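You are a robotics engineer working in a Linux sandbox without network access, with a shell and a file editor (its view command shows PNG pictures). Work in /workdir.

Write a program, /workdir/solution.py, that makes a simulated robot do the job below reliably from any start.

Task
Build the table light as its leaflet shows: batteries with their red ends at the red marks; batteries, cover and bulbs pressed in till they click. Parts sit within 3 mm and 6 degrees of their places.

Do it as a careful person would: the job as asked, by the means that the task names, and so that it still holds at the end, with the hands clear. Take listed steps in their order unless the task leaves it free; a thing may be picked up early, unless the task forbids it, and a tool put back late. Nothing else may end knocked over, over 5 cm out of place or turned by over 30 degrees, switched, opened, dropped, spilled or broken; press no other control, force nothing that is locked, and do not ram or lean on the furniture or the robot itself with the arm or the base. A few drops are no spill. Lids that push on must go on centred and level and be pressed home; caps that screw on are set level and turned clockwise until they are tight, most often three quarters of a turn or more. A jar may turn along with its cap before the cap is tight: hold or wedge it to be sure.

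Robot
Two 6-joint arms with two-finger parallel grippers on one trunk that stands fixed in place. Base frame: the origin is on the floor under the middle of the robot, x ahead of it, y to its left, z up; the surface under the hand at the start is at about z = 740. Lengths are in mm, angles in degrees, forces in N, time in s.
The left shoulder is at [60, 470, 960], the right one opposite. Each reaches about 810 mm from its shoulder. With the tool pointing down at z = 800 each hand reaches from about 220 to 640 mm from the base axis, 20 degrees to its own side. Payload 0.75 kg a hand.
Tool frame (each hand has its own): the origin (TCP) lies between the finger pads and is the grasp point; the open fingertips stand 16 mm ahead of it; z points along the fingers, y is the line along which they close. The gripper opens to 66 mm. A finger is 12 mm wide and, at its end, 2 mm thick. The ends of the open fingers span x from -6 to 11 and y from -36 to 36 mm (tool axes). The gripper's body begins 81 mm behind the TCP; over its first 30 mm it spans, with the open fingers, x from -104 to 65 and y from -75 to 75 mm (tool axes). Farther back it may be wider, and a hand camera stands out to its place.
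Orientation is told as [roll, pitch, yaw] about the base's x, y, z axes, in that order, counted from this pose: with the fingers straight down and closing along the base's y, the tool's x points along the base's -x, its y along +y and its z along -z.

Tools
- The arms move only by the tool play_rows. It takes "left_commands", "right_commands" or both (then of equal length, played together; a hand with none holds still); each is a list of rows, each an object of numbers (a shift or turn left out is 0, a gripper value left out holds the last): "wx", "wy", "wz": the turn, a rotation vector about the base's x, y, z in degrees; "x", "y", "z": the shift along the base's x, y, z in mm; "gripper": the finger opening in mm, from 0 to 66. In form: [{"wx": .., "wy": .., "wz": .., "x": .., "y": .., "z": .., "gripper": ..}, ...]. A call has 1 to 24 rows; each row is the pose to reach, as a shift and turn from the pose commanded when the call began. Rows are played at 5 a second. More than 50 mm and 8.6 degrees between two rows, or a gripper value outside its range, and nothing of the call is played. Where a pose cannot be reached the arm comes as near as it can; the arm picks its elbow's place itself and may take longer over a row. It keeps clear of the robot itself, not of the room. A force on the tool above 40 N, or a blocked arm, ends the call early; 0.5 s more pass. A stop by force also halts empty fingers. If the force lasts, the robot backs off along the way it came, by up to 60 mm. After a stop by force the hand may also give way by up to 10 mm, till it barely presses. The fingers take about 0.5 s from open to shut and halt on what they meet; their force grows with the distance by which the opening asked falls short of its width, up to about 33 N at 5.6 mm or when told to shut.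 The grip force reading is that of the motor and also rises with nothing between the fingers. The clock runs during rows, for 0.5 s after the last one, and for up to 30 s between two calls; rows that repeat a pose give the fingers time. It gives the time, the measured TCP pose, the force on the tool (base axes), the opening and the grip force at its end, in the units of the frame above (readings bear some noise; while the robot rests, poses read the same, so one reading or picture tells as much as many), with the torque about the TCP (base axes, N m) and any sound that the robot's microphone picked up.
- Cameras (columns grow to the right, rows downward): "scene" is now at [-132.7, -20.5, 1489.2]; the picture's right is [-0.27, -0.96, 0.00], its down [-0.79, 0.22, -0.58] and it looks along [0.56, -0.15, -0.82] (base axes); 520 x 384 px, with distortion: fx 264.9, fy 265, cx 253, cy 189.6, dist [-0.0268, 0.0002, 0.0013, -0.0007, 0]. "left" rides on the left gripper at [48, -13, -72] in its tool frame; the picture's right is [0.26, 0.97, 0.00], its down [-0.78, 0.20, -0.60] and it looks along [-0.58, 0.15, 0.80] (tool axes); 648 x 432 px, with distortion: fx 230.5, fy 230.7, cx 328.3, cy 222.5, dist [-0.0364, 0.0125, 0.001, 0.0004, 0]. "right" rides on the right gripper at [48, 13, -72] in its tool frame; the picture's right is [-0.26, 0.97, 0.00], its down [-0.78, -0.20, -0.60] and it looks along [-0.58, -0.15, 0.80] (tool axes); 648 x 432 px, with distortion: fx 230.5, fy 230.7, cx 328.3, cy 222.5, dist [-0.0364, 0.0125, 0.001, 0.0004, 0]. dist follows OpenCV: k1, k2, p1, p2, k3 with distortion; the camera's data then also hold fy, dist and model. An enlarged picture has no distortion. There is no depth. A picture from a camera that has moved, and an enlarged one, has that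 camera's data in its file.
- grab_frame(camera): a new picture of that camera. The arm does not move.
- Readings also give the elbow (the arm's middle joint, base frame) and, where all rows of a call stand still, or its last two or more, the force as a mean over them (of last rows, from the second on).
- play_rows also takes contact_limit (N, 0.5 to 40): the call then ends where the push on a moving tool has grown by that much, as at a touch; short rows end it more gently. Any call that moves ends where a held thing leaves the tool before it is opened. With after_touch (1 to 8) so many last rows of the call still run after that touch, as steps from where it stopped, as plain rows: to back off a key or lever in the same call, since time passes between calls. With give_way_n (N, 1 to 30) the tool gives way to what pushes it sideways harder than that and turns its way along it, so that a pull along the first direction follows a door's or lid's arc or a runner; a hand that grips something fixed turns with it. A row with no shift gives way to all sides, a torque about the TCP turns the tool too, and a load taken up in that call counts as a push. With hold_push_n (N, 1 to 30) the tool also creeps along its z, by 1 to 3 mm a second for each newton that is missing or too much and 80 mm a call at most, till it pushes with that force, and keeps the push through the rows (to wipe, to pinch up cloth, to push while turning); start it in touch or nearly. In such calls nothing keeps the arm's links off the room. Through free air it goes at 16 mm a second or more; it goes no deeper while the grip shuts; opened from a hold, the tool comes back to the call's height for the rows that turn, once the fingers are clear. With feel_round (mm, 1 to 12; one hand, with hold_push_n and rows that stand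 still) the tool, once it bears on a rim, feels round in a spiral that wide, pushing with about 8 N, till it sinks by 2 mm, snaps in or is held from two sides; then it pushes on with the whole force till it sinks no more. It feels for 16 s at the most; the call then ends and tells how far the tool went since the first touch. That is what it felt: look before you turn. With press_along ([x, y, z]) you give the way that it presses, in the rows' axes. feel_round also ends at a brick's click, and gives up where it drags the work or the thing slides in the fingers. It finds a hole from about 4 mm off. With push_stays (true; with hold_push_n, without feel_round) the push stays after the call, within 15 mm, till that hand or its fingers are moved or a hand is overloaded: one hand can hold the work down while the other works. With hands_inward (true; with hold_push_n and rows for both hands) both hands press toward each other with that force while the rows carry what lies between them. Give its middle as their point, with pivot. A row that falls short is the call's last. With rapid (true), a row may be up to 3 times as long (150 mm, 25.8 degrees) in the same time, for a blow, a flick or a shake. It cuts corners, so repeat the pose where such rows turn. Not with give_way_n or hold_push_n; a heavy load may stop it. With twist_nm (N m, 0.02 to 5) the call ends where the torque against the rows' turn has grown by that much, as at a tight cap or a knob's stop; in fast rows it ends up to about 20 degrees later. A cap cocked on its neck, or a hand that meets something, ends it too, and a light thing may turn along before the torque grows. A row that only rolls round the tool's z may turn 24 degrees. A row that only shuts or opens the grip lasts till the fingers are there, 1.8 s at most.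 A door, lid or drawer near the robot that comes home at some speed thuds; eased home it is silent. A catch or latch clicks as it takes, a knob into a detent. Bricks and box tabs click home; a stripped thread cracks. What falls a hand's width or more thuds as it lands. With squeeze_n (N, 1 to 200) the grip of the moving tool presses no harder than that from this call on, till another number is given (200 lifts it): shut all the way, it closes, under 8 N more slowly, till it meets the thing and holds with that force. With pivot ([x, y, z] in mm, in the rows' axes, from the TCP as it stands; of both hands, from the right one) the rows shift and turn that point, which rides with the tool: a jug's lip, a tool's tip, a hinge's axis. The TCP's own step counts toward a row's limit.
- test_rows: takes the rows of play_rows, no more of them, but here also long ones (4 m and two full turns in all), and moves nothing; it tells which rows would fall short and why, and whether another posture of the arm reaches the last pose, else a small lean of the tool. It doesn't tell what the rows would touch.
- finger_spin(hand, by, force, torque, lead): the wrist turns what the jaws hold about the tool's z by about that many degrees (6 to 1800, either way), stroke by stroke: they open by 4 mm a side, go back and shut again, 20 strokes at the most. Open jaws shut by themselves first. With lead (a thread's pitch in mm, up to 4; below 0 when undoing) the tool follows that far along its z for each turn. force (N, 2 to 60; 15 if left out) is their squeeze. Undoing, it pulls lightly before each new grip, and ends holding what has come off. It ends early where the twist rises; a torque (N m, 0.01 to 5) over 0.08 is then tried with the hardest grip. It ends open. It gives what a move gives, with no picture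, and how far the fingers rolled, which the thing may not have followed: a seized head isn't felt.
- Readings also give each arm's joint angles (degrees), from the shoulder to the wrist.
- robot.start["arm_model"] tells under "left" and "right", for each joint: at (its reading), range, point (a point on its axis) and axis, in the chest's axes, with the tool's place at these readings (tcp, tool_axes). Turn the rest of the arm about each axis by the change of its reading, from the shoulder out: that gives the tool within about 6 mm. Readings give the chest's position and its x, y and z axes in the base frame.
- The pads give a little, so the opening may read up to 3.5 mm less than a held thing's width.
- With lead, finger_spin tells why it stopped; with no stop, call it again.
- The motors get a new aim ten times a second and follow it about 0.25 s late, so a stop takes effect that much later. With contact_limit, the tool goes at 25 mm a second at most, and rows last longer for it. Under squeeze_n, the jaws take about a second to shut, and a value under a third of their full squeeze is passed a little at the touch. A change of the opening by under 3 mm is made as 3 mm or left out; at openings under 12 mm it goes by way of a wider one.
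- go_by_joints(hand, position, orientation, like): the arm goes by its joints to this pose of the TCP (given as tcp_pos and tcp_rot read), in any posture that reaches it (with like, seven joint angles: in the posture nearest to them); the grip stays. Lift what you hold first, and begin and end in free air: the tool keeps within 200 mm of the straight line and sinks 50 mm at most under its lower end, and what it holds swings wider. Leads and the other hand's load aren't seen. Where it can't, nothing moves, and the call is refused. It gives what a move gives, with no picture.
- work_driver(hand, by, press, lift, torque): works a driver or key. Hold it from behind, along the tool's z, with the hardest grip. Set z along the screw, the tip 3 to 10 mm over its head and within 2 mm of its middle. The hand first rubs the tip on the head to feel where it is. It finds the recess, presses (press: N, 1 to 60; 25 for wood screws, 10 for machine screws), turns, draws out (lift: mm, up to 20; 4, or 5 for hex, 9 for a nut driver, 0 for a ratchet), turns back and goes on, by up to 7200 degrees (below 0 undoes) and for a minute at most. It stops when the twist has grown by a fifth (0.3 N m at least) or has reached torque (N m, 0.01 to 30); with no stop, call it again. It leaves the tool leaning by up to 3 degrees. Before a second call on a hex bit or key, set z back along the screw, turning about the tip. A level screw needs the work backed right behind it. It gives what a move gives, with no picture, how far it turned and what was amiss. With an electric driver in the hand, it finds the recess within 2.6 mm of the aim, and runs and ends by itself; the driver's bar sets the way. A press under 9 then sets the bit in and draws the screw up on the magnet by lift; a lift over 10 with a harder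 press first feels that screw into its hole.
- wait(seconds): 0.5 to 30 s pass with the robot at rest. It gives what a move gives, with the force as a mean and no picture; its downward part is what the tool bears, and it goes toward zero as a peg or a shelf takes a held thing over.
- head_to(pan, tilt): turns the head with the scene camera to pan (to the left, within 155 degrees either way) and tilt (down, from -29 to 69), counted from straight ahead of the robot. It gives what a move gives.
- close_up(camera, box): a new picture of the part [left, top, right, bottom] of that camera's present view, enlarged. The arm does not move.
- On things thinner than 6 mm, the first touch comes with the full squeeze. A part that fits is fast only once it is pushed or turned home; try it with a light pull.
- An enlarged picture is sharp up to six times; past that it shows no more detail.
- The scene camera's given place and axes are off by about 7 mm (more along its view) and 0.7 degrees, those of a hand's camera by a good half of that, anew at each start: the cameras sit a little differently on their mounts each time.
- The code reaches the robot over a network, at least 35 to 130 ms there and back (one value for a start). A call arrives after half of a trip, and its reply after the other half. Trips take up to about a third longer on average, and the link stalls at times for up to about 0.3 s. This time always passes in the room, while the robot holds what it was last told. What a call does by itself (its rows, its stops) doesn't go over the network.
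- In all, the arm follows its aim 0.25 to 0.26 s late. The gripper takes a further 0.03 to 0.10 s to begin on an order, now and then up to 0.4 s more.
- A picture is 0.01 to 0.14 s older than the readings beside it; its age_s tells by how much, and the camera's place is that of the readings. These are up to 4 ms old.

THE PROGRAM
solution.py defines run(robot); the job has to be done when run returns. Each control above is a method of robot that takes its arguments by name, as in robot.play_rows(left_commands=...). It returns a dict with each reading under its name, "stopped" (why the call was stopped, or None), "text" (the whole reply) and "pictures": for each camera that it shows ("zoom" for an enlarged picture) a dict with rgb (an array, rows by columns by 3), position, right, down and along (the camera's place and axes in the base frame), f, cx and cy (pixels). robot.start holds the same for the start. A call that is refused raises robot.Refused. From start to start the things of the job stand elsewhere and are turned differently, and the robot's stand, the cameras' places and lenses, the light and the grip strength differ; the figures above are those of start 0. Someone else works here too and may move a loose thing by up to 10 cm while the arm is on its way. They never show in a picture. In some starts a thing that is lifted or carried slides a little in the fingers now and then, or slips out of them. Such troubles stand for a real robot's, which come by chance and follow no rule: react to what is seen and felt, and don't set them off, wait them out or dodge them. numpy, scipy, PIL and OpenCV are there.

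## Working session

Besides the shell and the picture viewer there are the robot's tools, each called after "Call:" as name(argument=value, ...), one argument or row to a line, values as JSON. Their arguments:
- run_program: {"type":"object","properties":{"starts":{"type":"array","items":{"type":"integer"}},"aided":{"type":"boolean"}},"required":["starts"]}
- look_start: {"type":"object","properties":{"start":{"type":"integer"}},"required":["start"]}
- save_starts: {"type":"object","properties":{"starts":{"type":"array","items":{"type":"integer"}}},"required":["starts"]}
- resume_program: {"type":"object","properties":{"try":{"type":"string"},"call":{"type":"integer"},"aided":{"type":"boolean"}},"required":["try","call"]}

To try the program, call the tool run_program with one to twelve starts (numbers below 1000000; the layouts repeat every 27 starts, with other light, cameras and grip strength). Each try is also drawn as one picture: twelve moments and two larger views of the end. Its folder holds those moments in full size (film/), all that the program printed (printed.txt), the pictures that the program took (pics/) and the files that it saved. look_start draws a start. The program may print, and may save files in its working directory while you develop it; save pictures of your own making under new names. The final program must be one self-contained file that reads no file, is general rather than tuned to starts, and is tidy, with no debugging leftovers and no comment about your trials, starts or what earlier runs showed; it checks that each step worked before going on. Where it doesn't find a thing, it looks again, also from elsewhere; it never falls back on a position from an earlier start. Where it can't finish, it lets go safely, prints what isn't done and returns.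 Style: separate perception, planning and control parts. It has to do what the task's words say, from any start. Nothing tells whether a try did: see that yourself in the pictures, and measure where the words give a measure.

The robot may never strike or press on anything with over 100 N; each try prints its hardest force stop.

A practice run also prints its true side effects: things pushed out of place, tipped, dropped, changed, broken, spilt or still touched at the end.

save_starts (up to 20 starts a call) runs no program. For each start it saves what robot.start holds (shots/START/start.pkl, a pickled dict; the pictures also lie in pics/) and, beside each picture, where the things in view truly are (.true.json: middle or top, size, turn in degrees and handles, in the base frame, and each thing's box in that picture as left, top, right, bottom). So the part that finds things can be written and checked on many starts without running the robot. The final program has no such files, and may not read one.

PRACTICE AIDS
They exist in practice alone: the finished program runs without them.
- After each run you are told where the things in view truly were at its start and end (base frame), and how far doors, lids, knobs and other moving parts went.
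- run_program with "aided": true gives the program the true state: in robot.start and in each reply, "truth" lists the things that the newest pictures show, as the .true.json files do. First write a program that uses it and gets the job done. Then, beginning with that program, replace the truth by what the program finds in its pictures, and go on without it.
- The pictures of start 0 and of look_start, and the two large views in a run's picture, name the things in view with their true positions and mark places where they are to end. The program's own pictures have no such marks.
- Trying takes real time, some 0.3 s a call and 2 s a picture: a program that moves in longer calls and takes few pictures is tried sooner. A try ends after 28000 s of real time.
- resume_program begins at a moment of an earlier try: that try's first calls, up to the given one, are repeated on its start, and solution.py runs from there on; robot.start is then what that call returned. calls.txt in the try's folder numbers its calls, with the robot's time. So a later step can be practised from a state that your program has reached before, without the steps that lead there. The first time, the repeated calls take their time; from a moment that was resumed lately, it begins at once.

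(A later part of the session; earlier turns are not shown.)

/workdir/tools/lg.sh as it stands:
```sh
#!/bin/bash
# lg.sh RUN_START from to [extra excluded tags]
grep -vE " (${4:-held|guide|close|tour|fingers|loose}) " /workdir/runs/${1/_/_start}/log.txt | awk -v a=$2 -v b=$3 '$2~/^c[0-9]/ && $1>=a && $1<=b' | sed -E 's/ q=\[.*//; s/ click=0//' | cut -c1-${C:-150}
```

Call:
run_program(
  starts=[99,75,76,78,81,83,91,73,104,79,97,112],
  aided=true,
)

```text
start 99: the program ran to its end; ended at 1246 s after 953 calls; force stops 0; side effects: none; picture: runs/035_start99/film.png
truly, at the start (base frame, mm): table light base middle [530.0, -52.0, 761.0], turned 12.0 degrees; short stem middle [321.0, 144.0, 770.0], turned 147.0 degrees; red shade middle [340.0, -245.0, 768.0], turned -157.0 degrees; medium stem middle [633.0, 235.0, 788.0], turned -137.0 degrees; yellow shade middle [416.0, -215.0, 768.0], turned 31.0 degrees; tall stem middle [493.0, 206.0, 798.0], turned -122.0 degrees; green shade middle [481.0, -230.0, 768.0], turned -30.0 degrees; medium stem middle [429.0, 121.0, 780.0], turned 19.0 degrees; purple shade middle [473.0, -406.0, 768.0], turned 111.0 degrees; short stem middle [605.0, 414.0, 754.0], turned 170.0 degrees; blue shade middle [475.0, -322.0, 768.0], turned -154.0 degrees; push-in bulb middle [574.0, 227.0, 755.0], turned 144.0 degrees; push-in bulb middle [582.0, 306.0, 755.0], turned 155.0 degrees; push-in bulb middle [600.0, 154.0, 755.0], turned -144.0 degrees; push-in bulb middle [514.0, 116.0, 747.0], turned -80.0 degrees; push-in bulb middle [495.0, 352.0, 755.0], turned 168.0 degrees
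truly, at the end (base frame, mm): table light base middle [432.0, -25.0, 761.0], turned 85.0 degrees; short stem middle [414.0, 77.0, 782.0], turned -12.0 degrees; red shade middle [396.0, -121.0, 817.0], turned 123.0 degrees; medium stem middle [409.0, 28.0, 792.0], turned 153.0 degrees; yellow shade middle [399.0, -71.0, 837.0], turned -40.0 degrees; tall stem middle [405.0, -22.0, 802.0], turned -113.0 degrees; green shade middle [405.0, -21.0, 857.0], turned -70.0 degrees; medium stem middle [400.0, -72.0, 792.0], turned 29.0 degrees; purple shade middle [409.0, 28.0, 837.0], turned 71.0 degrees; short stem middle [395.0, -121.0, 782.0], turned 23.0 degrees; blue shade middle [415.0, 77.0, 817.0], turned 167.0 degrees; push-in bulb middle [395.0, -121.0, 824.0], turned 156.0 degrees; push-in bulb middle [400.0, -72.0, 844.0], turned -118.0 degrees; push-in bulb middle [405.0, -22.0, 864.0], turned 62.0 degrees; push-in bulb middle [409.0, 28.0, 844.0], turned 50.0 degrees; battery middle [462.0, 1.0, 781.0], turned 85.0 degrees
the fingers met something on the way down
the fingers met something on the way down
bulb: no click here, so it is tried elsewhere
bulb: no click here, so it is tried elsewhere
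The light is built.

start 75: the program ran to its end; ended at 1828 s after 1338 calls; force stops 0; side effects: light bulb1 on the floor; picture: runs/035_start75/film.png
truly, at the start (base frame, mm): table light base middle [512.0, -31.0, 761.0], turned 23.0 degrees; short stem middle [390.0, 260.0, 779.0], turned 90.0 degrees; red shade middle [600.0, -289.0, 768.0], turned -179.0 degrees; medium stem middle [321.0, 253.0, 780.0], turned 96.0 degrees; yellow shade middle [359.0, -411.0, 768.0], turned -74.0 degrees; tall stem middle [661.0, 244.0, 798.0], turned 43.0 degrees; green shade middle [658.0, -304.0, 768.0], turned -130.0 degrees; medium stem middle [585.0, 327.0, 788.0], turned 174.0 degrees; purple shade middle [670.0, -237.0, 768.0], turned -108.0 degrees; short stem middle [641.0, 150.0, 778.0], turned 93.0 degrees; blue shade middle [418.0, -385.0, 768.0], turned -167.0 degrees; push-in bulb middle [338.0, 190.0, 755.0], turned -112.0 degrees; push-in bulb middle [375.0, 121.0, 747.0], turned 3.0 degrees; push-in bulb middle [494.0, 283.0, 755.0], turned 21.0 degrees; push-in bulb middle [349.0, 356.0, 755.0], turned 167.0 degrees; battery middle [582.0, 141.0, 755.0], turned 9.0 degrees
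truly, at the end (base frame, mm): table light base middle [432.0, -15.0, 761.0], turned 88.0 degrees; short stem middle [407.0, 85.0, 782.0], turned -112.0 degrees; red shade middle [600.0, -289.0, 768.0], turned -179.0 degrees; medium stem middle [406.0, 35.0, 792.0], turned -65.0 degrees; yellow shade middle [359.0, -411.0, 768.0], turned -74.0 degrees; tall stem middle [404.0, -14.0, 802.0], turned -27.0 degrees; green shade middle [658.0, -304.0, 768.0], turned -130.0 degrees; medium stem middle [403.0, -64.0, 792.0], turned 83.0 degrees; purple shade middle [670.0, -237.0, 768.0], turned -108.0 degrees; short stem middle [401.0, -115.0, 782.0], turned -151.0 degrees; blue shade middle [418.0, -385.0, 768.0], turned -167.0 degrees; push-in bulb middle [401.0, -115.0, 824.0], turned 174.0 degrees; push-in bulb middle [-335.0, 794.0, 7.0], turned 13.0 degrees; push-in bulb middle [404.0, -14.0, 864.0], turned -172.0 degrees; push-in bulb middle [406.0, 35.0, 844.0], turned -18.0 degrees; push-in bulb middle [407.0, 85.0, 824.0], turned 26.0 degrees
the grip missed
bulb: no click here, so it is tried elsewhere
bulb: no click here, so it is tried elsewhere
bulb: not found where it was
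bulb: no click here, so it is tried elsewhere
bulb: no click here, so it is tried elsewhere
bulb: it does not go in
bulb: not found where it was
no way is found to bring a bulb to its place
no way is found to bring a bulb to its place
no way is found to bring a bulb to its place
no way is found to bring a bulb to its place
Stopped: too many attempts
Not done: bulb, red shade, yellow shade, green shade, purple shade, blue shade

start 76: the program ran to its end; ended at 1527 s after 1047 calls; force stops 0; side effects: light bulb2 on the floor; picture: runs/035_start76/film.png
truly, at the start (base frame, mm): table light base middle [492.0, -82.0, 761.0], turned 87.0 degrees; short stem middle [542.0, 237.0, 778.0], turned -31.0 degrees; red shade middle [529.0, -300.0, 768.0], turned -36.0 degrees; medium stem middle [512.0, 67.0, 774.0], turned -31.0 degrees; yellow shade middle [665.0, -367.0, 768.0], turned -73.0 degrees; tall stem middle [440.0, 282.0, 799.0], turned 90.0 degrees; green shade middle [602.0, -262.0, 768.0], turned 112.0 degrees; medium stem middle [440.0, 138.0, 789.0], turned 90.0 degrees; purple shade middle [583.0, -386.0, 768.0], turned -139.0 degrees; short stem middle [377.0, 182.0, 770.0], turned -157.0 degrees; blue shade middle [490.0, -424.0, 768.0], turned -73.0 degrees; push-in bulb middle [656.0, 194.0, 755.0], turned -131.0 degrees; push-in bulb middle [371.0, 229.0, 747.0], turned -164.0 degrees; push-in bulb middle [420.0, 383.0, 747.0], turned -104.0 degrees; push-in bulb middle [394.0, 74.0, 747.0], turned -46.0 degrees; push-in bulb middle [629.0, 344.0, 747.0], turned 174.0 degrees
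truly, at the end (base frame, mm): table light base middle [457.0, -82.0, 761.0], turned 97.0 degrees; short stem middle [416.0, 14.0, 782.0], turned -112.0 degrees; red shade middle [529.0, -300.0, 768.0], turned -36.0 degrees; medium stem middle [436.0, -135.0, 792.0], turned -17.0 degrees; yellow shade middle [665.0, -367.0, 768.0], turned -73.0 degrees; tall stem middle [429.0, -86.0, 802.0], turned -52.0 degrees; green shade middle [601.0, -262.0, 768.0], turned 112.0 degrees; medium stem middle [423.0, -36.0, 792.0], turned -10.0 degrees; purple shade middle [583.0, -386.0, 768.0], turned -139.0 degrees; short stem middle [442.0, -185.0, 782.0], turned -76.0 degrees; blue shade middle [490.0, -424.0, 768.0], turned -73.0 degrees; push-in bulb middle [583.0, 123.0, 769.0], turned 112.0 degrees; push-in bulb middle [436.0, -135.0, 844.0], turned -21.0 degrees; push-in bulb middle [202.0, 524.0, 7.0], turned -177.0 degrees; push-in bulb middle [423.0, -36.0, 844.0], turned 73.0 degrees; push-in bulb middle [416.0, 14.0, 824.0], turned 82.0 degrees
stem: not found where it was
bulb: no click here, so it is tried elsewhere
bulb: no click here, so it is tried elsewhere
bulb: no click here, so it is tried elsewhere
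bulb: no click here, so it is tried elsewhere
no way is found to bring a bulb to its place
no way is found to bring a bulb to its place
no way is found to bring a bulb to its place
Stopped: too many attempts
Not done: bulb, bulb, red shade, yellow shade, green shade, purple shade, blue shade

start 78: the program ran to its end; ended at 1550 s after 1230 calls; force stops 0; side effects: none; picture: runs/035_start78/film.png
truly, at the start (base frame, mm): table light base middle [599.0, -105.0, 761.0], turned -92.0 degrees; short stem middle [468.0, 24.0, 770.0], turned -70.0 degrees; red shade middle [453.0, -433.0, 768.0], turned -178.0 degrees; medium stem middle [504.0, 218.0, 788.0], turned 19.0 degrees; yellow shade middle [650.0, -282.0, 768.0], turned 122.0 degrees; tall stem middle [346.0, 224.0, 798.0], turned 15.0 degrees; green shade middle [383.0, -312.0, 768.0], turned -11.0 degrees; medium stem middle [652.0, 275.0, 788.0], turned 74.0 degrees; purple shade middle [497.0, -497.0, 768.0], turned 122.0 degrees; short stem middle [546.0, 294.0, 758.0], turned 163.0 degrees; blue shade middle [414.0, -489.0, 768.0], turned 109.0 degrees; push-in bulb middle [427.0, -2.0, 747.0], turned 106.0 degrees; push-in bulb middle [354.0, 96.0, 755.0], turned 62.0 degrees; push-in bulb middle [561.0, 111.0, 755.0], turned -42.0 degrees; push-in bulb middle [661.0, 192.0, 755.0], turned -49.0 degrees; push-in bulb middle [341.0, 169.0, 755.0], turned -169.0 degrees
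truly, at the end (base frame, mm): table light base middle [453.0, -103.0, 761.0], turned 2.0 degrees; short stem middle [553.0, -72.0, 782.0], turned -88.0 degrees; red shade middle [353.0, -79.0, 817.0], turned -78.0 degrees; medium stem middle [503.0, -73.0, 792.0], turned -70.0 degrees; yellow shade middle [403.0, -76.0, 837.0], turned 103.0 degrees; tall stem middle [453.0, -75.0, 802.0], turned -84.0 degrees; green shade middle [453.0, -75.0, 857.0], turned 80.0 degrees; medium stem middle [402.0, -77.0, 792.0], turned 56.0 degrees; purple shade middle [503.0, -73.0, 837.0], turned -128.0 degrees; blue shade middle [552.0, -73.0, 817.0], turned -131.0 degrees; push-in bulb middle [353.0, -79.0, 824.0], turned 130.0 degrees; push-in bulb middle [503.0, -73.0, 844.0], turned 64.0 degrees; push-in bulb middle [453.0, -75.0, 864.0], turned -141.0 degrees; push-in bulb middle [402.0, -77.0, 844.0], turned -133.0 degrees; push-in bulb middle [553.0, -72.0, 824.0], turned 79.0 degrees; battery middle [483.0, -129.0, 781.0], turned 3.0 degrees
the fingers met something on the way down
the fingers met something on the way down
the fingers met something on the way down
the fingers met something on the way down
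bulb: no click here, so it is tried elsewhere
bulb: no click here, so it is tried elsewhere
bulb: no click here, so it is tried elsewhere
bulb: no click here, so it is tried elsewhere
bulb: no click here, so it is tried elsewhere
bulb: no click here, so it is tried elsewhere
The light is built.

start 81: the program ran to its end; ended at 1436 s after 1019 calls; force stops 0; side effects: none; picture: runs/035_start81/film.png
truly, at the start (base frame, mm): table light base middle [515.0, -184.0, 761.0], turned 163.0 degrees; short stem middle [573.0, 138.0, 778.0], turned -135.0 degrees; red shade middle [573.0, -448.0, 768.0], turned 146.0 degrees; medium stem middle [536.0, 241.0, 780.0], turned -28.0 degrees; yellow shade middle [269.0, -344.0, 764.0], turned -172.0 degrees; tall stem middle [299.0, 175.0, 798.0], turned -161.0 degrees; green shade middle [580.0, -513.0, 768.0], turned 27.0 degrees; medium stem middle [443.0, 136.0, 788.0], turned -179.0 degrees; purple shade middle [565.0, -354.0, 768.0], turned 156.0 degrees; short stem middle [637.0, -15.0, 770.0], turned 16.0 degrees; blue shade middle [496.0, -558.0, 768.0], turned 27.0 degrees; push-in bulb middle [588.0, 189.0, 755.0], turned -18.0 degrees; push-in bulb middle [383.0, -26.0, 747.0], turned 74.0 degrees; push-in bulb middle [519.0, 188.0, 755.0], turned -89.0 degrees; push-in bulb middle [516.0, 27.0, 755.0], turned 174.0 degrees; push-in bulb middle [277.0, 107.0, 751.0], turned -163.0 degrees
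truly, at the end (base frame, mm): table light base middle [417.0, -123.0, 761.0], turned 176.0 degrees; short stem middle [315.0, -145.0, 782.0], turned 155.0 degrees; red shade middle [515.0, -157.0, 817.0], turned -155.0 degrees; yellow shade middle [465.0, -155.0, 837.0], turned 27.0 degrees; tall stem middle [415.0, -151.0, 802.0], turned 119.0 degrees; green shade middle [415.0, -151.0, 857.0], turned 6.0 degrees; medium stem middle [465.0, -154.0, 792.0], turned -112.0 degrees; purple shade middle [365.0, -148.0, 837.0], turned 116.0 degrees; short stem middle [515.0, -157.0, 782.0], turned 149.0 degrees; blue shade middle [315.0, -145.0, 817.0], turned -73.0 degrees; push-in bulb middle [315.0, -145.0, 824.0], turned 74.0 degrees; push-in bulb middle [365.0, -148.0, 844.0], turned 178.0 degrees; push-in bulb middle [415.0, -151.0, 864.0], turned 86.0 degrees; push-in bulb middle [465.0, -154.0, 844.0], turned -37.0 degrees; push-in bulb middle [515.0, -157.0, 824.0], turned -97.0 degrees; battery middle [390.0, -94.0, 780.0], turned 176.0 degrees
the right arm stopped: stopped in row 6 (right hand): the held thing left the tool; the commanded pose is now the measured one
bulb: no click here, so it is tried elsewhere
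bulb: no click here, so it is tried elsewhere
bulb: no click here, so it is tried elsewhere
bulb: no click here, so it is tried elsewhere
the fingers met something on the way down
The light is built.

start 83: the program ran to its end; ended at 1121 s after 768 calls; force stops 0; side effects: none; picture: runs/035_start83/film.png
truly, at the start (base frame, mm): table light base middle [496.0, 20.0, 761.0], turned -147.0 degrees; short stem middle [472.0, 450.0, 770.0], turned -6.0 degrees; red shade middle [553.0, -248.0, 768.0], turned -17.0 degrees; medium stem middle [439.0, 371.0, 788.0], turned 84.0 degrees; yellow shade middle [264.0, -335.0, 766.0], turned 139.0 degrees; tall stem middle [295.0, 401.0, 798.0], turned 172.0 degrees; green shade middle [538.0, -323.0, 768.0], turned -81.0 degrees; medium stem middle [570.0, 329.0, 788.0], turned 110.0 degrees; purple shade middle [408.0, -367.0, 768.0], turned -172.0 degrees; short stem middle [533.0, 196.0, 778.0], turned 139.0 degrees; blue shade middle [301.0, -231.0, 768.0], turned 43.0 degrees; push-in bulb middle [523.0, 306.0, 755.0], turned 5.0 degrees; push-in bulb middle [271.0, 242.0, 747.0], turned -177.0 degrees; push-in bulb middle [253.0, 292.0, 747.0], turned -146.0 degrees; push-in bulb middle [300.0, 322.0, 755.0], turned 116.0 degrees; push-in bulb middle [418.0, 174.0, 747.0], turned 168.0 degrees
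truly, at the end (base frame, mm): table light base middle [423.0, 10.0, 761.0], turned -169.0 degrees; short stem middle [331.0, -37.0, 782.0], turned 64.0 degrees; red shade middle [527.0, 2.0, 817.0], turned 53.0 degrees; medium stem middle [380.0, -27.0, 792.0], turned -16.0 degrees; yellow shade middle [478.0, -8.0, 837.0], turned -30.0 degrees; tall stem middle [429.0, -18.0, 802.0], turned 62.0 degrees; green shade middle [429.0, -19.0, 857.0], turned -1.0 degrees; medium stem middle [478.0, -8.0, 792.0], turned 60.0 degrees; purple shade middle [381.0, -27.0, 837.0], turned -62.0 degrees; short stem middle [527.0, 1.0, 782.0], turned 69.0 degrees; blue shade middle [332.0, -37.0, 817.0], turned 123.0 degrees; push-in bulb middle [527.0, 1.0, 824.0], turned 90.0 degrees; push-in bulb middle [380.0, -27.0, 844.0], turned 176.0 degrees; push-in bulb middle [429.0, -18.0, 864.0], turned -153.0 degrees; push-in bulb middle [478.0, -8.0, 844.0], turned 100.0 degrees; push-in bulb middle [331.0, -37.0, 824.0], turned 159.0 degrees
bulb: no click here, so it is tried elsewhere
The light is built.

start 91: the program ran to its end; ended at 1174 s after 832 calls; force stops 0; side effects: none; picture: runs/035_start91/film.png
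truly, at the start (base frame, mm): table light base middle [434.0, -117.0, 761.0], turned -1.0 degrees; short stem middle [413.0, 155.0, 778.0], turned 22.0 degrees; red shade middle [242.0, -263.0, 764.0], turned -30.0 degrees; medium stem middle [355.0, 196.0, 789.0], turned 90.0 degrees; yellow shade middle [340.0, -368.0, 768.0], turned -84.0 degrees; tall stem middle [486.0, 268.0, 798.0], turned -167.0 degrees; green shade middle [250.0, -468.0, 768.0], turned -20.0 degrees; medium stem middle [323.0, 23.0, 780.0], turned -26.0 degrees; purple shade middle [436.0, -447.0, 768.0], turned 167.0 degrees; short stem middle [238.0, 202.0, 778.0], turned 176.0 degrees; blue shade middle [339.0, -507.0, 768.0], turned -90.0 degrees; push-in bulb middle [407.0, 90.0, 755.0], turned 47.0 degrees; push-in bulb middle [558.0, 320.0, 747.0], turned 17.0 degrees; push-in bulb middle [567.0, 238.0, 755.0], turned -70.0 degrees; push-in bulb middle [198.0, 119.0, 747.0], turned -144.0 degrees; push-in bulb middle [463.0, 106.0, 755.0], turned 0.0 degrees
truly, at the end (base frame, mm): table light base middle [361.0, -70.0, 761.0], turned -17.0 degrees; short stem middle [274.0, -14.0, 782.0], turned 43.0 degrees; red shade middle [274.0, -14.0, 817.0], turned 169.0 degrees; medium stem middle [322.0, -29.0, 792.0], turned -150.0 degrees; yellow shade middle [322.0, -29.0, 837.0], turned 115.0 degrees; tall stem middle [370.0, -44.0, 802.0], turned -76.0 degrees; green shade middle [370.0, -44.0, 857.0], turned -160.0 degrees; medium stem middle [417.0, -59.0, 792.0], turned -66.0 degrees; purple shade middle [418.0, -59.0, 837.0], turned 37.0 degrees; short stem middle [465.0, -74.0, 782.0], turned -104.0 degrees; blue shade middle [465.0, -74.0, 817.0], turned 150.0 degrees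; push-in bulb middle [274.0, -14.0, 824.0], turned -123.0 degrees; push-in bulb middle [417.0, -59.0, 844.0], turned -59.0 degrees; push-in bulb middle [370.0, -44.0, 864.0], turned 84.0 degrees; push-in bulb middle [322.0, -29.0, 844.0], turned 86.0 degrees; push-in bulb middle [465.0, -74.0, 824.0], turned -116.0 degrees
bulb: no click here, so it is tried elsewhere
bulb: no click here, so it is tried elsewhere
The light is built.

start 73: the program ran to its end; ended at 1339 s after 1012 calls; force stops 0; side effects: none; picture: runs/035_start73/film.png
truly, at the start (base frame, mm): table light base middle [434.0, 22.0, 761.0], turned 90.0 degrees; short stem middle [566.0, 156.0, 754.0], turned -68.0 degrees; red shade middle [624.0, -246.0, 768.0], turned 46.0 degrees; medium stem middle [684.0, 329.0, 780.0], turned 35.0 degrees; yellow shade middle [634.0, -107.0, 764.0], turned 83.0 degrees; tall stem middle [325.0, 328.0, 790.0], turned 168.0 degrees; green shade middle [456.0, -353.0, 768.0], turned 17.0 degrees; medium stem middle [352.0, 233.0, 788.0], turned -79.0 degrees; purple shade middle [322.0, -339.0, 765.0], turned 107.0 degrees; short stem middle [490.0, 337.0, 778.0], turned -17.0 degrees; blue shade middle [451.0, -235.0, 768.0], turned -85.0 degrees; push-in bulb middle [510.0, 460.0, 747.0], turned -23.0 degrees; push-in bulb middle [667.0, 264.0, 755.0], turned 113.0 degrees; push-in bulb middle [615.0, 394.0, 755.0], turned 42.0 degrees; push-in bulb middle [497.0, 158.0, 747.0], turned -177.0 degrees; push-in bulb middle [614.0, 319.0, 755.0], turned 52.0 degrees
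truly, at the end (base frame, mm): table light base middle [433.0, 20.0, 761.0], turned 90.0 degrees; red shade middle [405.0, -80.0, 817.0], turned 115.0 degrees; medium stem middle [405.0, 70.0, 792.0], turned -46.0 degrees; yellow shade middle [405.0, -30.0, 837.0], turned 157.0 degrees; tall stem middle [405.0, 20.0, 802.0], turned -11.0 degrees; green shade middle [405.0, 20.0, 857.0], turned -22.0 degrees; medium stem middle [405.0, -30.0, 792.0], turned 83.0 degrees; purple shade middle [405.0, 70.0, 837.0], turned 28.0 degrees; short stem middle [405.0, -81.0, 782.0], turned -166.0 degrees; blue shade middle [404.0, 119.0, 817.0], turned -6.0 degrees; push-in bulb middle [405.0, -81.0, 824.0], turned -25.0 degrees; push-in bulb middle [405.0, 70.0, 844.0], turned 61.0 degrees; push-in bulb middle [405.0, 20.0, 864.0], turned -178.0 degrees; push-in bulb middle [405.0, -30.0, 844.0], turned 95.0 degrees; push-in bulb middle [404.0, 119.0, 824.0], turned 117.0 degrees; battery cover middle [460.0, 20.0, 781.0], turned 90.0 degrees
base: not found where it was
the left arm stopped: stopped in row 5 (left hand): the held thing left the tool; the commanded pose is now the measured one
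bulb: no click here, so it is tried elsewhere
bulb: no click here, so it is tried elsewhere
bulb: no click here, so it is tried elsewhere
The light is built.

start 104: the program ran to its end; ended at 1246 s after 889 calls; force stops 0; side effects: none; picture: runs/035_start104/film.png
truly, at the start (base frame, mm): table light base middle [466.0, -57.0, 761.0], turned -9.0 degrees; short stem middle [506.0, 304.0, 778.0], turned -93.0 degrees; red shade middle [655.0, -290.0, 768.0], turned 100.0 degrees; medium stem middle [455.0, 246.0, 789.0], turned 90.0 degrees; yellow shade middle [551.0, -409.0, 768.0], turned -68.0 degrees; tall stem middle [342.0, 313.0, 798.0], turned -127.0 degrees; green shade middle [621.0, -401.0, 768.0], turned -31.0 degrees; medium stem middle [620.0, 91.0, 788.0], turned 95.0 degrees; purple shade middle [396.0, -328.0, 768.0], turned 32.0 degrees; short stem middle [673.0, 303.0, 778.0], turned 20.0 degrees; blue shade middle [327.0, -398.0, 764.0], turned 159.0 degrees; push-in bulb middle [478.0, 90.0, 755.0], turned 177.0 degrees; push-in bulb middle [502.0, 250.0, 755.0], turned -134.0 degrees; push-in bulb middle [560.0, 220.0, 755.0], turned -162.0 degrees; push-in bulb middle [423.0, 69.0, 747.0], turned -102.0 degrees; push-in bulb middle [575.0, 277.0, 755.0], turned -153.0 degrees
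truly, at the end (base frame, mm): table light base middle [443.0, -31.0, 761.0], turned -11.0 degrees; short stem middle [350.0, 15.0, 782.0], turned -127.0 degrees; red shade middle [350.0, 14.0, 817.0], turned 79.0 degrees; medium stem middle [399.0, 6.0, 792.0], turned -160.0 degrees; yellow shade middle [399.0, 6.0, 837.0], turned -128.0 degrees; tall stem middle [448.0, -4.0, 802.0], turned 136.0 degrees; green shade middle [448.0, -4.0, 857.0], turned -38.0 degrees; medium stem middle [497.0, -14.0, 792.0], turned 79.0 degrees; purple shade middle [498.0, -14.0, 837.0], turned -101.0 degrees; short stem middle [546.0, -23.0, 782.0], turned 19.0 degrees; blue shade middle [546.0, -23.0, 817.0], turned 89.0 degrees; push-in bulb middle [350.0, 15.0, 824.0], turned -179.0 degrees; push-in bulb middle [497.0, -14.0, 844.0], turned 60.0 degrees; push-in bulb middle [448.0, -4.0, 864.0], turned 65.0 degrees; push-in bulb middle [399.0, 6.0, 844.0], turned -178.0 degrees; push-in bulb middle [546.0, -23.0, 824.0], turned 102.0 degrees
the left arm stopped: stopped in row 5 (left hand): the held thing left the tool; the commanded pose is now the measured one
the left arm stopped: stopped in row 7 (left hand): the held thing left the tool; the commanded pose is now the measured one
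bulb: no click here, so it is tried elsewhere
bulb: no click here, so it is tried elsewhere
The light is built.

start 79: the program ran to its end; ended at 1159 s after 852 calls; force stops 0; side effects: none; picture: runs/035_start79/film.png
truly, at the start (base frame, mm): table light base middle [404.0, -116.0, 761.0], turned -21.0 degrees; short stem middle [502.0, 152.0, 778.0], turned -130.0 degrees; red shade middle [411.0, -367.0, 768.0], turned 40.0 degrees; medium stem middle [221.0, 151.0, 780.0], turned -163.0 degrees; yellow shade middle [563.0, -277.0, 768.0], turned -158.0 degrees; tall stem middle [222.0, 298.0, 790.0], turned 107.0 degrees; green shade middle [456.0, -479.0, 768.0], turned 159.0 degrees; medium stem middle [442.0, 159.0, 765.0], turned -93.0 degrees; purple shade middle [389.0, -296.0, 768.0], turned -174.0 degrees; short stem middle [358.0, 22.0, 758.0], turned -46.0 degrees; blue shade middle [240.0, -352.0, 764.0], turned 4.0 degrees; push-in bulb middle [417.0, 257.0, 755.0], turned -96.0 degrees; push-in bulb middle [571.0, 145.0, 755.0], turned -165.0 degrees; push-in bulb middle [259.0, 220.0, 755.0], turned 8.0 degrees; push-in bulb middle [249.0, 93.0, 755.0], turned 142.0 degrees; push-in bulb middle [311.0, 274.0, 755.0], turned -117.0 degrees
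truly, at the end (base frame, mm): table light base middle [380.0, -95.0, 761.0], turned -23.0 degrees; short stem middle [298.0, -31.0, 782.0], turned 119.0 degrees; red shade middle [298.0, -32.0, 817.0], turned -110.0 degrees; yellow shade middle [345.0, -50.0, 837.0], turned 141.0 degrees; tall stem middle [390.0, -69.0, 802.0], turned -134.0 degrees; green shade middle [389.0, -69.0, 857.0], turned 27.0 degrees; medium stem middle [437.0, -89.0, 792.0], turned 169.0 degrees; purple shade middle [436.0, -89.0, 837.0], turned 15.0 degrees; short stem middle [482.0, -107.0, 782.0], turned 134.0 degrees; blue shade middle [482.0, -107.0, 817.0], turned -46.0 degrees; push-in bulb middle [482.0, -107.0, 824.0], turned 106.0 degrees; push-in bulb middle [344.0, -50.0, 844.0], turned 180.0 degrees; push-in bulb middle [390.0, -69.0, 864.0], turned 72.0 degrees; push-in bulb middle [437.0, -89.0, 844.0], turned 79.0 degrees; push-in bulb middle [298.0, -31.0, 824.0], turned 98.0 degrees; battery middle [343.0, -109.0, 781.0], turned -22.0 degrees
bulb: no click here, so it is tried elsewhere
bulb: no click here, so it is tried elsewhere
bulb: no click here, so it is tried elsewhere
The light is built.

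start 97: the program ran to its end; ended at 1211 s after 817 calls; force stops 0; side effects: none; picture: runs/035_start97/film.png
truly, at the start (base frame, mm): table light base middle [410.0, -115.0, 761.0], turned -46.0 degrees; short stem middle [226.0, 162.0, 770.0], turned -63.0 degrees; red shade middle [429.0, -480.0, 768.0], turned -47.0 degrees; medium stem middle [423.0, 272.0, 788.0], turned 101.0 degrees; yellow shade middle [441.0, -296.0, 768.0], turned -115.0 degrees; tall stem middle [468.0, 161.0, 798.0], turned 45.0 degrees; green shade middle [260.0, -481.0, 768.0], turned -71.0 degrees; medium stem middle [244.0, 50.0, 788.0], turned 75.0 degrees; purple shade middle [231.0, -391.0, 764.0], turned -40.0 degrees; short stem middle [355.0, 124.0, 779.0], turned 90.0 degrees; blue shade middle [357.0, -502.0, 768.0], turned 147.0 degrees; push-in bulb middle [544.0, 191.0, 755.0], turned 39.0 degrees; push-in bulb middle [405.0, 62.0, 755.0], turned -9.0 degrees; push-in bulb middle [564.0, 150.0, 755.0], turned 21.0 degrees; push-in bulb middle [504.0, 78.0, 755.0], turned 35.0 degrees; push-in bulb middle [588.0, 42.0, 747.0], turned -66.0 degrees
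truly, at the end (base frame, mm): table light base middle [364.0, -66.0, 761.0], turned -24.0 degrees; short stem middle [285.0, 1.0, 782.0], turned 67.0 degrees; red shade middle [285.0, 0.0, 817.0], turned -177.0 degrees; medium stem middle [330.0, -20.0, 792.0], turned -138.0 degrees; yellow shade middle [330.0, -20.0, 837.0], turned 84.0 degrees; tall stem middle [376.0, -40.0, 802.0], turned -16.0 degrees; green shade middle [376.0, -40.0, 857.0], turned 159.0 degrees; medium stem middle [421.0, -61.0, 792.0], turned -73.0 degrees; purple shade middle [421.0, -61.0, 837.0], turned -87.0 degrees; short stem middle [467.0, -82.0, 782.0], turned 110.0 degrees; blue shade middle [466.0, -82.0, 817.0], turned -104.0 degrees; push-in bulb middle [467.0, -82.0, 824.0], turned 109.0 degrees; push-in bulb middle [330.0, -20.0, 844.0], turned -152.0 degrees; push-in bulb middle [376.0, -40.0, 864.0], turned -157.0 degrees; push-in bulb middle [421.0, -61.0, 844.0], turned 58.0 degrees; push-in bulb middle [285.0, 1.0, 824.0], turned 116.0 degrees
bulb: no click here, so it is tried elsewhere
The light is built.

start 112: the program ran to its end; ended at 1176 s after 808 calls; force stops 0; side effects: none; picture: runs/035_start112/film.png
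truly, at the start (base frame, mm): table light base middle [543.0, -33.0, 761.0], turned 94.0 degrees; short stem middle [303.0, 257.0, 779.0], turned 86.0 degrees; red shade middle [400.0, -403.0, 768.0], turned -147.0 degrees; medium stem middle [223.0, 309.0, 780.0], turned 89.0 degrees; yellow shade middle [519.0, -313.0, 768.0], turned -25.0 degrees; tall stem middle [420.0, 159.0, 798.0], turned 88.0 degrees; green shade middle [335.0, -424.0, 768.0], turned -60.0 degrees; medium stem middle [250.0, 195.0, 788.0], turned -122.0 degrees; purple shade middle [223.0, -244.0, 765.0], turned -175.0 degrees; short stem middle [222.0, 137.0, 770.0], turned -90.0 degrees; blue shade middle [351.0, -287.0, 768.0], turned -140.0 degrees; push-in bulb middle [518.0, 146.0, 755.0], turned -99.0 degrees; push-in bulb middle [425.0, 335.0, 755.0], turned 136.0 degrees; push-in bulb middle [560.0, 153.0, 755.0], turned 46.0 degrees; push-in bulb middle [484.0, 245.0, 755.0], turned -85.0 degrees; push-in bulb middle [399.0, 212.0, 755.0], turned 101.0 degrees
truly, at the end (base frame, mm): table light base middle [384.0, -26.0, 761.0], turned 128.0 degrees; short stem middle [300.0, 35.0, 782.0], turned 86.0 degrees; red shade middle [423.0, -123.0, 817.0], turned -85.0 degrees; medium stem middle [330.0, -4.0, 792.0], turned -149.0 degrees; yellow shade middle [392.0, -84.0, 837.0], turned 104.0 degrees; tall stem middle [362.0, -44.0, 802.0], turned 158.0 degrees; green shade middle [361.0, -43.0, 857.0], turned 172.0 degrees; medium stem middle [392.0, -83.0, 792.0], turned -32.0 degrees; purple shade middle [330.0, -5.0, 837.0], turned 135.0 degrees; short stem middle [423.0, -122.0, 782.0], turned 117.0 degrees; blue shade middle [299.0, 35.0, 817.0], turned 72.0 degrees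; push-in bulb middle [300.0, 35.0, 824.0], turned 37.0 degrees; push-in bulb middle [330.0, -4.0, 844.0], turned 82.0 degrees; push-in bulb middle [362.0, -44.0, 864.0], turned 45.0 degrees; push-in bulb middle [392.0, -83.0, 844.0], turned 68.0 degrees; push-in bulb middle [423.0, -122.0, 824.0], turned -14.0 degrees
bulb: no click here, so it is tried elsewhere
bulb: no click here, so it is tried elsewhere
bulb: no click here, so it is tried elsewhere
bulb: no click here, so it is tried elsewhere
red shade: not found where it was
The light is built.
```

```bash
cd /workdir; C=150 tools/lg.sh 035_75 0 3000 | grep -nE "MOVE|TROUBLE|heard|topfrom" | cut -d: -f2- | sed -n 18,70p | cut -c1-130
```

```text
499 c437 610s TROUBLE why=bulb: no click here, so it is tried elsewhere
527 c458 635s TROUBLE why=bulb: no click here, so it is tried elsewhere
546 c472 651s heard what=snap
548 c475 656s MOVE part=bulb at=[340 200 755] arm=left cost=2.22 to=[404 -13.0 844] seat=True
555 c479 668s TROUBLE why=bulb: not found where it was
615 c537 738s MOVE part=bulb at=[350 363 756] arm=left cost=2.06 to=[406 -10.0 844] seat=True
660 c570 789s TROUBLE why=bulb: no click here, so it is tried elsewhere
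690 c593 814s topfrom d=[-2.6 0.9 -2.6] point=[10.6 0.0 10.0] turn=[0.3 -16.0 1.0] z=[0.9 -0.0 -0.3]
711 c613 838s TROUBLE why=bulb: no click here, so it is tried elsewhere
729 c627 860s heard what=snap
731 c630 864s MOVE part=bulb at=[377 126 747] arm=left cost=4.01 to=[404 -13.0 844] seat=True
895 c749 1030s TROUBLE why=bulb: it does not go in
905 c762 1050s MOVE part=bulb at=[519 6.0 747] arm=left cost=3.71 to=[406 -14.0 844] seat=True
955 c799 1101s topfrom d=[-1.8 -1.0 0.1] point=[10.6 0.0 10.0] turn=[-0.0 -16.0 0.3] z=[0.9 -0.0 -0.3]
962 c806 1110s heard what=snap
964 c811 1117s MOVE part=bulb at=[496 291 755] arm=left cost=5.32 to=[399 353 773] seat=False
971 c815 1126s TROUBLE why=bulb: not found where it was
1032 c873 1192s MOVE part=bulb at=[514 290 756] arm=left cost=1.71 to=[407 39 824] seat=True
1072 c904 1238s heard what=snap
1168 c989 1351s TROUBLE why=UPSET no way is found to bring a bulb to its place
1296 c1104 1510s TROUBLE why=UPSET no way is found to bring a bulb to its place
1417 c1214 1656s TROUBLE why=UPSET no way is found to bring a bulb to its place
1559 c1337 1823s TROUBLE why=UPSET no way is found to bring a bulb to its place
```

```bash
cd /workdir && C=150 tools/lg.sh 035_76 0 3000 | grep -E "MOVE|TROUBLE|heard|topfrom" | sed -n 16,60p | cut -c1-130
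```

```text
492 c425 618s MOVE part=stem at=[442 284 799] arm=left cost=0.29 to=[430 -84 752] seat=True
568 c491 692s MOVE part=bulb at=[373 230 747] arm=left cost=2.17 to=[431 -84 844] seat=True
609 c521 740s topfrom d=[-0.4 2.9 -0.2] point=[10.6 0.0 10.0] turn=[-6.6 -14.6 -0.1] z=[0.8 -0.4 -0.5]
634 c545 769s TROUBLE why=bulb: no click here, so it is tried elsewhere
656 c564 792s heard what=snap
658 c567 796s MOVE part=bulb at=[396 76 748] arm=left cost=2.55 to=[430 -85 844] seat=True
707 c605 850s topfrom d=[2.6 0.9 -0.7] point=[10.6 0.0 10.0] turn=[-8.0 -13.9 -0.1] z=[0.8 -0.4 -0.5]
730 c627 877s TROUBLE why=bulb: no click here, so it is tried elsewhere
767 c655 913s heard what=snap
769 c658 917s MOVE part=bulb at=[631 345 747] arm=left cost=5.68 to=[491 265 773] seat=False
800 c686 960s MOVE part=bulb at=[476 253 774] arm=left cost=1.05 to=[431 -86 844] seat=True
839 c715 1001s TROUBLE why=bulb: no click here, so it is tried elsewhere
857 c729 1022s heard what=snap
859 c732 1026s MOVE part=bulb at=[659 197 755] arm=left cost=6.78 to=[490 265 773] seat=False
886 c756 1063s MOVE part=bulb at=[479 249 774] arm=left cost=1.94 to=[430 -85 844] seat=True
932 c792 1111s TROUBLE why=bulb: no click here, so it is tried elsewhere
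1021 c869 1225s TROUBLE why=UPSET no way is found to bring a bulb to its place
1109 c953 1359s TROUBLE why=UPSET no way is found to bring a bulb to its place
1208 c1046 1512s TROUBLE why=UPSET no way is found to bring a bulb to its place
```

```bash
cd /workdir && C=175 tools/lg.sh 035_75 1072 1170 | cut -c1-175 | head -24; echo; C=175 tools/lg.sh 035_76 905 1025 | head -30
```

```text
1072 c904 1238s heard what=snap
1073 c904 1238s press N=17.42 miss=[0.7 -1.2 0.3 -1.1 -0.6 -0.6] f=[-2.1 2.6 19.1] click=1 w=13.80
1074 c918 1246s base share=0.83 place=[433.7 -11.6 88.2]
1099 c935 1272s search missing={'bulb': 1}
1106 c940 1283s search missing={'bulb': 1}
1113 c944 1290s search missing={'bulb': 1}
1120 c948 1296s search missing={'bulb': 1}
1121 c959 1301s base share=0.83 place=[433.7 -11.6 88.2]
1146 c976 1327s search missing={'bulb': 1}
1153 c981 1338s search missing={'bulb': 1}
1160 c985 1344s search missing={'bulb': 1}
1167 c989 1351s search missing={'bulb': 1}
1168 c989 1351s TROUBLE why=UPSET no way is found to bring a bulb to its place
1169 c1000 1357s base share=0.83 place=[433.7 -11.6 88.2]

922 c784 1100s lined miss=[-1.2 -0.7 10.9 -0.4 0.4 0.4] f=[-4.2 10.1 -0.2]
924 c786 1103s enter N=3.00 miss=[-1.5 -0.4 0.9 0.2 0.8 0.6] f=[-2.9 10.0 1.3]
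925 c787 1104s press N=6.16 miss=[-0.9 -2.4 0.9 -0.1 0.3 0.1] f=[1.2 -1.0 7.2] w=13.50
926 c788 1106s press N=13.86 miss=[-1.0 -1.3 0.4 -0.1 0.5 0.2] f=[1.7 -2.3 15.0] w=13.50
927 c789 1107s press N=20.33 miss=[-1.1 -1.5 0.2 -0.1 0.5 0.1] f=[-1.0 0.9 21.8] w=13.50
931 c791 1108s seated off=[-3.5 -0.2 0.5 0.2 3.3 -0.0] home=True f=[-0.7 0.3 -1.2] slid=0.00 lowest=0.41
932 c792 1111s TROUBLE why=bulb: no click here, so it is tried elsewhere
945 c801 1124s lined miss=[-0.5 0.1 7.7 -0.4 -1.0 -0.1] f=[2.0 -0.1 0.3]
947 c803 1127s enter N=3.00 miss=[-1.1 1.0 5.5 -0.2 -0.9 -0.2] f=[-2.3 0.1 3.2]
948 c804 1128s enter N=7.00 miss=[-2.6 1.9 0.9 0.1 -0.3 -0.3] f=[-5.8 1.4 6.5]
949 c805 1130s press N=3.00 miss=[-2.2 1.3 0.8 -0.2 -0.2 -0.2] f=[-3.6 2.3 6.5] w=13.50
953 c807 1131s seated off=[-0.9 0.2 0.7 0.4 0.1 0.0] home=True f=[-2.0 -0.4 0.2] slid=0.00 lowest=0.78
957 c810 1134s stayed off=[-0.5 0.6 0.6 0.4 -0.1 0.0]
958 c821 1150s base share=0.81 place=[458.9 -80.8 97.3]
959 c821 1150s mat name=tray share=0.93 d=[-0.8 1.6 -0.1]
984 c838 1175s search missing={'bulb': 2} doubtful=red sh[ 531. -299.]0.54
985 c838 1175s search missing={'bulb': 1} doubtful=red sh[ 531. -299.]0.54 bulb[423. 308.]0.29
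986 c839 1186s travel goal=[-19.0 16.0 111 45 76 35] room=2.75 n=1
990 c841 1189s search missing={'bulb': 2} doubtful=red sh[ 531. -299.]0.54
991 c841 1189s search missing={'bulb': 2} doubtful=red sh[ 531. -299.]0.54
992 c852 1201s base share=0.81 place=[458.9 -80.8 97.3]
1017 c869 1225s search missing={'bulb': 2} doubtful=red sh[ 532. -299.]0.53
1018 c869 1225s search missing={'bulb': 2} doubtful=red sh[ 532. -299.]0.53
1019 c869 1225s search missing={'bulb': 2} doubtful=red sh[ 532. -299.]0.53
1020 c869 1225s search missing={'bulb': 2} doubtful=red sh[ 532. -299.]0.53
1021 c869 1225s TROUBLE why=UPSET no way is found to bring a bulb to its place
1022 c880 1244s base share=0.82 place=[458.9 -80.9 97.3]
```

```bash
cd /workdir && for r in 75 76; do C=175 tools/lg.sh 035_$r 0 3000 | grep -E "MOVE|TROUBLE|heard|search|travel|drag" | sed -n 1,26p | cut -c1-140; echo; done; ls runs/035_start75/film
```

```text
51 c47 62s search missing={} doubtful=stem[663. 249.]0.54 bulb[495. 289.]0.55 bulb[376. 125.]0.49
54 c49 95s dragfrom share=0.85 d=[-0.7 -0.7 -0.0 0.2 0.1 0.0] at=[512.9 -27.2 23.4] to=[426 -15.7 98.4]
65 c60 114s dragged off=[9.5 -7.2 -1.6 -0.1 0.2 -1.5] f=[-5.0 -7.7 2.0] w=23.50
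67 c74 122s MOVE part=battery at=[582 145 755] arm=left cost=1.85 to=[464 -11.0 779] seat=True
102 c100 159s heard what=snap
104 c103 163s MOVE part=battery at=[333 129 747] arm=right cost=2.34 to=[461 -69 779] seat=True
127 c122 190s heard what=thud
129 c123 192s heard what=thud, thud, thud, thud
147 c135 206s heard what=snap
151 c149 214s MOVE part=cover at=[331 -283 753] arm=right cost=0.86 to=[463 -13.0 770] seat=True
186 c176 251s heard what=snap
189 c190 260s MOVE part=stem at=[394 267 778] arm=left cost=0.12 to=[409 87 752] seat=True
229 c218 308s MOVE part=stem at=[645 156 778] arm=left cost=0.45 to=[404 -115 752] seat=True
248 c237 336s TROUBLE why=the grip missed
249 c237 336s travel goal=[22 33 61 15.0 66 73] room=-64.98 n=1
258 c252 347s search missing={} doubtful=stem[665. 251.]0.54 bulb[498. 292.]0.55 bulb[376. 125.]0.49
259 c252 347s MOVE part=stem at=[321 257 780] arm=left cost=0.10 to=[409 37 752] seat=True
299 c279 390s MOVE part=stem at=[589 334 788] arm=left cost=0.12 to=[405 -64 752] seat=True
343 c310 432s MOVE part=stem at=[603 170 774] arm=left cost=5.68 to=[450 264 772] seat=False
366 c331 465s MOVE part=stem at=[427 245 782] arm=left cost=1.18 to=[404 -114 752] seat=True
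414 c366 516s MOVE part=stem at=[665 251 798] arm=left cost=0.17 to=[406 -14.0 752] seat=True
462 c410 563s MOVE part=bulb at=[640 346 756] arm=left cost=1.17 to=[406 -10.0 844] seat=True
499 c437 610s TROUBLE why=bulb: no click here, so it is tried elsewhere
527 c458 635s TROUBLE why=bulb: no click here, so it is tried elsewhere
546 c472 651s heard what=snap
548 c475 656s MOVE part=bulb at=[340 200 755] arm=left cost=2.22 to=[404 -13.0 844] seat=True

9 c18 15s travel goal=[25 28 82 2.0 71 -45] room=0.07 n=2
13 c20 20s travel goal=[76 46 53 -44 75 -56] room=0.44 n=2
53 c47 59s search missing={} doubtful=bulb[373. 230.]0.53 bulb[396.  76.]0.47 bulb[423. 385.]0.46
60 c52 94s search missing={} doubtful=bulb[373. 230.]0.53 bulb[395.  76.]0.44 bulb[422. 384.]0.36
63 c55 112s dragfrom share=0.89 d=[0.2 -0.3 0.7 0.0 -0.1 -0.1] at=[493.6 -81.1 86.9] to=[450 -68.5 101.9]
70 c61 121s dragged off=[10.8 -13.9 -2.4 -0.1 -0.0 -1.8] f=[9.5 3.1 -2.1] w=22.20
72 c75 129s MOVE part=battery at=[690 374 748] arm=left cost=1.90 to=[484 -70 779] seat=True
110 c104 166s heard what=snap
112 c107 171s MOVE part=battery at=[716 258 755] arm=left cost=7.25 to=[537 377 747] seat=False
137 c129 203s MOVE part=battery at=[536 401 747] arm=left cost=2.64 to=[491 -127 779] seat=True
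153 c141 219s heard what=thud
187 c167 255s heard what=snap
190 c183 267s MOVE part=cover at=[674 -234 759] arm=right cost=3.09 to=[487 -77 770] seat=True
195 c185 272s travel goal=[24 57 47 -11.0 57 -90] room=1.98 n=2
232 c213 310s heard what=snap
235 c227 318s MOVE part=stem at=[545 238 778] arm=left cost=0.17 to=[419 15.0 752] seat=True
284 c261 370s MOVE part=stem at=[379 183 770] arm=right cost=1.33 to=[442 -184 752] seat=True
347 c307 438s MOVE part=stem at=[443 139 789] arm=left cost=0.13 to=[425 -36 752] seat=True
389 c337 483s MOVE part=stem at=[513 68 774] arm=left cost=2.44 to=[436 -134 752] seat=True
396 c341 491s TROUBLE why=stem: not found where it was
402 c354 500s search missing={} doubtful=bulb[373. 230.]0.53 bulb[422. 384.]0.36 stem[489.  68.]0.44 bulb[395.  76.]0.41
412 c360 508s search missing={'bulb': 1} doubtful=bulb[373. 230.]0.53 bulb[395.  75.]0.37
438 c388 540s search missing={'bulb': 1} doubtful=red sh[ 532. -299.]0.54 bulb[373. 230.]0.54 bulb[396.  76.]0.45
442 c391 559s search missing={'bulb': 1} doubtful=red sh[ 532. -299.]0.54 bulb[373. 230.]0.54 bulb[396.  76.]0.39
443 c391 559s search missing={'bulb': 1} doubtful=red sh[ 532. -299.]0.54 bulb[373. 230.]0.54 bulb[396.  76.]0.39
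444 c391 559s search missing={'bulb': 1} doubtful=red sh[ 532. -299.]0.54 bulb[373. 230.]0.54 bulb[396.  76.]0.39

00_0s.png
01_49s.png
02_162s.png
03_240s.png
04_423s.png
05_627s.png
06_801s.png
07_989s.png
08_1246s.png
09_1459s.png
10_1718s.png
11_1828s.png
```

```bash
cd /workdir && C=190 tools/lg.sh 035_75 104 130 ; echo; C=190 tools/lg.sh 035_76 112 156; tail -c 1500 tools/lg.sh
```

```text
104 c103 163s MOVE part=battery at=[333 129 747] arm=right cost=2.34 to=[461 -69 779] seat=True
108 c106 171s inspect d=[-1.3 -1.3 0.2 0.4 0.3 -0.5] over=-1.25 grip=[0.0 110 0.0] w=14.00 open=26.00 cost=2.09
110 c106 171s eased by=[0.6 -1.0]
127 c122 190s heard what=thud
128 c122 190s grip miss=[0.3 3.0 2.6 0.2 -0.3 0.1] width=12.80 f=[-5.3 -10.0 4.2] ff=25.40
129 c123 192s heard what=thud, thud, thud, thud

112 c107 171s MOVE part=battery at=[716 258 755] arm=left cost=7.25 to=[537 377 747] seat=False
116 c109 176s inspect d=[-0.3 0.4 0.4 1.1 0.4 1.9] over=-0.59 grip=[-69.3 -69.3 69.3] w=50.20 open=62.20 cost=8.88
118 c109 176s eased by=[-1.7 0.9]
128 c118 188s grip miss=[0.1 -1.0 0.4 -0.4 -0.5 -0.6] width=49.00 f=[-3.6 2.0 5.2] ff=17.60
137 c129 203s MOVE part=battery at=[536 401 747] arm=left cost=2.64 to=[491 -127 779] seat=True
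141 c131 207s inspect d=[3.2 2.2 0.3 1.5 -0.0 -0.4] over=-0.31 grip=[0.0 50 0.0] w=14.00 open=26.00 cost=2.58
153 c141 219s heard what=thud
154 c141 219s grip miss=[-0.3 0.7 0.9 -0.2 0.8 0.0] width=12.80 f=[2.3 -0.2 0.5] ff=30.60
#!/bin/bash
# lg.sh RUN_START from to [extra excluded tags]
grep -vE " (${4:-held|guide|close|tour|fingers|loose}) " /workdir/runs/${1/_/_start}/log.txt | awk -v a=$2 -v b=$3 '$2~/^c[0-9]/ && $1>=a && $1<=b' | sed -E 's/ q=\[.*//; s/ click=0//' | cut -c1-${C:-150}
```

```bash
cd /workdir && awk '$1>=104 && $1<=132' runs/035_start75/log.txt | cut -c1-230; ls runs/035_start75/dbg | awk -F_ '$1>=104 && $1<=135' | tr '\n' ' '; sed -n 1,58p exp/dog.py
```

```text
104 c103 163s MOVE part=battery at=[333 129 747] arm=right cost=2.34 to=[461 -69 779] seat=True
107 c106 171s loose share=0.92 n=160 like=0.95
108 c106 171s inspect d=[-1.3 -1.3 0.2 0.4 0.3 -0.5] over=-1.25 grip=[0.0 110 0.0] w=14.00 open=26.00 cost=2.09
110 c106 171s eased by=[0.6 -1.0]
121 c117 184s close k=8 off=[0.7 -0.1 3.9]
126 c121 188s close k=4 off=[0.4 2.3 3.1]
127 c122 190s heard what=thud
128 c122 190s grip miss=[0.3 3.0 2.6 0.2 -0.3 0.1] width=12.80 f=[-5.3 -10.0 4.2] ff=25.40
129 c123 192s heard what=thud, thud, thud, thud
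131 c124 192s held share=0.93 n=99 d=[0.6 -0.2 0.2 0.1 1.4 0.4] w=12.80
0107_loose.pkl 0131_held.pkl 0134_held.pkl 0135_guide.pkl 

import os,pickle,io,time as _time
_N=dict(n=0,calls=0,t=0.)
np.set_printoptions(precision=2,suppress=True,linewidth=250)
def _fmt(v):
    if isinstance(v,np.ndarray): return '['+' '.join(f'{x:.1f}'.replace('.0','') if abs(x)>20 else f'{x:.1f}' for x in v.ravel())+']'
    return f'{v:.2f}' if isinstance(v,(float,np.floating)) else str(v)
def _pack(o):
    f=io.BytesIO(); names={id(v):k for k,v in globals().items() if isinstance(v,(type,Thing,Blocks,Turned)) and getattr(v,'__module__',__name__)==Thing.__module__}
    names.update({id(v):f'STEMS[{k}]' for k,v in STEMS.items()}); names.update({id(v):f'SHADES["{k}"]' for k,v in SHADES.items()})
    class P(pickle.Pickler):
        def persistent_id(s,x):
            if isinstance(x,_Rec): return '_N["robot"]'
            return names.get(id(x))
        def reducer_override(s,x):
            if type(x) is View: return View,(x.rgb,x.f,x.centre,x.T,x.blinds,x.source)
            return NotImplemented
    P(f).dump(o); return f.getvalue()
def _unpack(fn):
    class U(pickle.Unpickler):
        def persistent_load(s,k): return eval(k,globals())
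    return U(open(fn,'rb')).load()
def note(tag,view=None,things=(),others=(),**d):
    _N['n']+=1; n=_N['n']
    if tag=='TROUBLE' and 'no click here' not in d['why']:
        _N['bad']=_N.get('bad',0)+1
        if _N['bad']>MAXBAD: open('log.txt','a').write(f"GIVE UP {d}\n"); raise KeyboardInterrupt('too many troubles')
    if tag[0]=='~':
        with open('dbg/data.pkl','ab') as f: pickle.dump((n,tag,d),f)
        return
    with open('log.txt','a') as f: print(f"{n} c{_N['calls']} {_N['t']:.0f}s {tag} "+' '.join(f'{k}={_fmt(v)}' for k,v in d.items() if not isinstance(v,str) or v),file=f)
    if view is not None: open(f'dbg/{n:04d}_{tag}.pkl','wb').write(_pack(dict(view=view,things=list(things),others=list(others),d=d)))
def checkpoint(b): open(f"dbg/state_{_N['calls']}.pkl",'wb').write(_pack(b))
class _Rec:
    def __init__(s,r): s._r=r; s.start=r.start; s.Refused=r.Refused
    def __getattr__(s,k):
        f=getattr(s._r,k)
        def g(**a):
            r=f(**a); _N['calls']+=1; _N['t']=r.get('time',_N['t'])
            with open('dbg/calls.pkl','ab') as h: pickle.dump((_N['calls'],k,a,{x:y for x,y in r.items() if x!='pictures'}),h)
            if r.get('stopped'): note('STOP',why=r['stopped'],text=r['text'])
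            return r
        return g
_run=run
def run(robot):
    import signal,threading,sys; os.makedirs('dbg',exist_ok=True)
    def boom(*a): raise TimeoutError('watchdog')
    try: signal.signal(signal.SIGALRM,boom); signal.alarm(LIMIT)
    except Exception as e: print('no alarm',e)
    def die(): print('watchdog kill'); sys.stdout.flush(); os._exit(3)
    t=threading.Timer(LIMIT+30,die); t.daemon=True; t.start(); _N['robot']=robot=_Rec(robot)
    try:
        if RESUME:
            b=_unpack(RESUME); _N['calls']=int(RESUME.split('_')[-1][:-4]); resume(b)
        else: _run(robot)
    except KeyboardInterrupt as e: print(e)
    finally: t.cancel(); signal.alarm(0)
```

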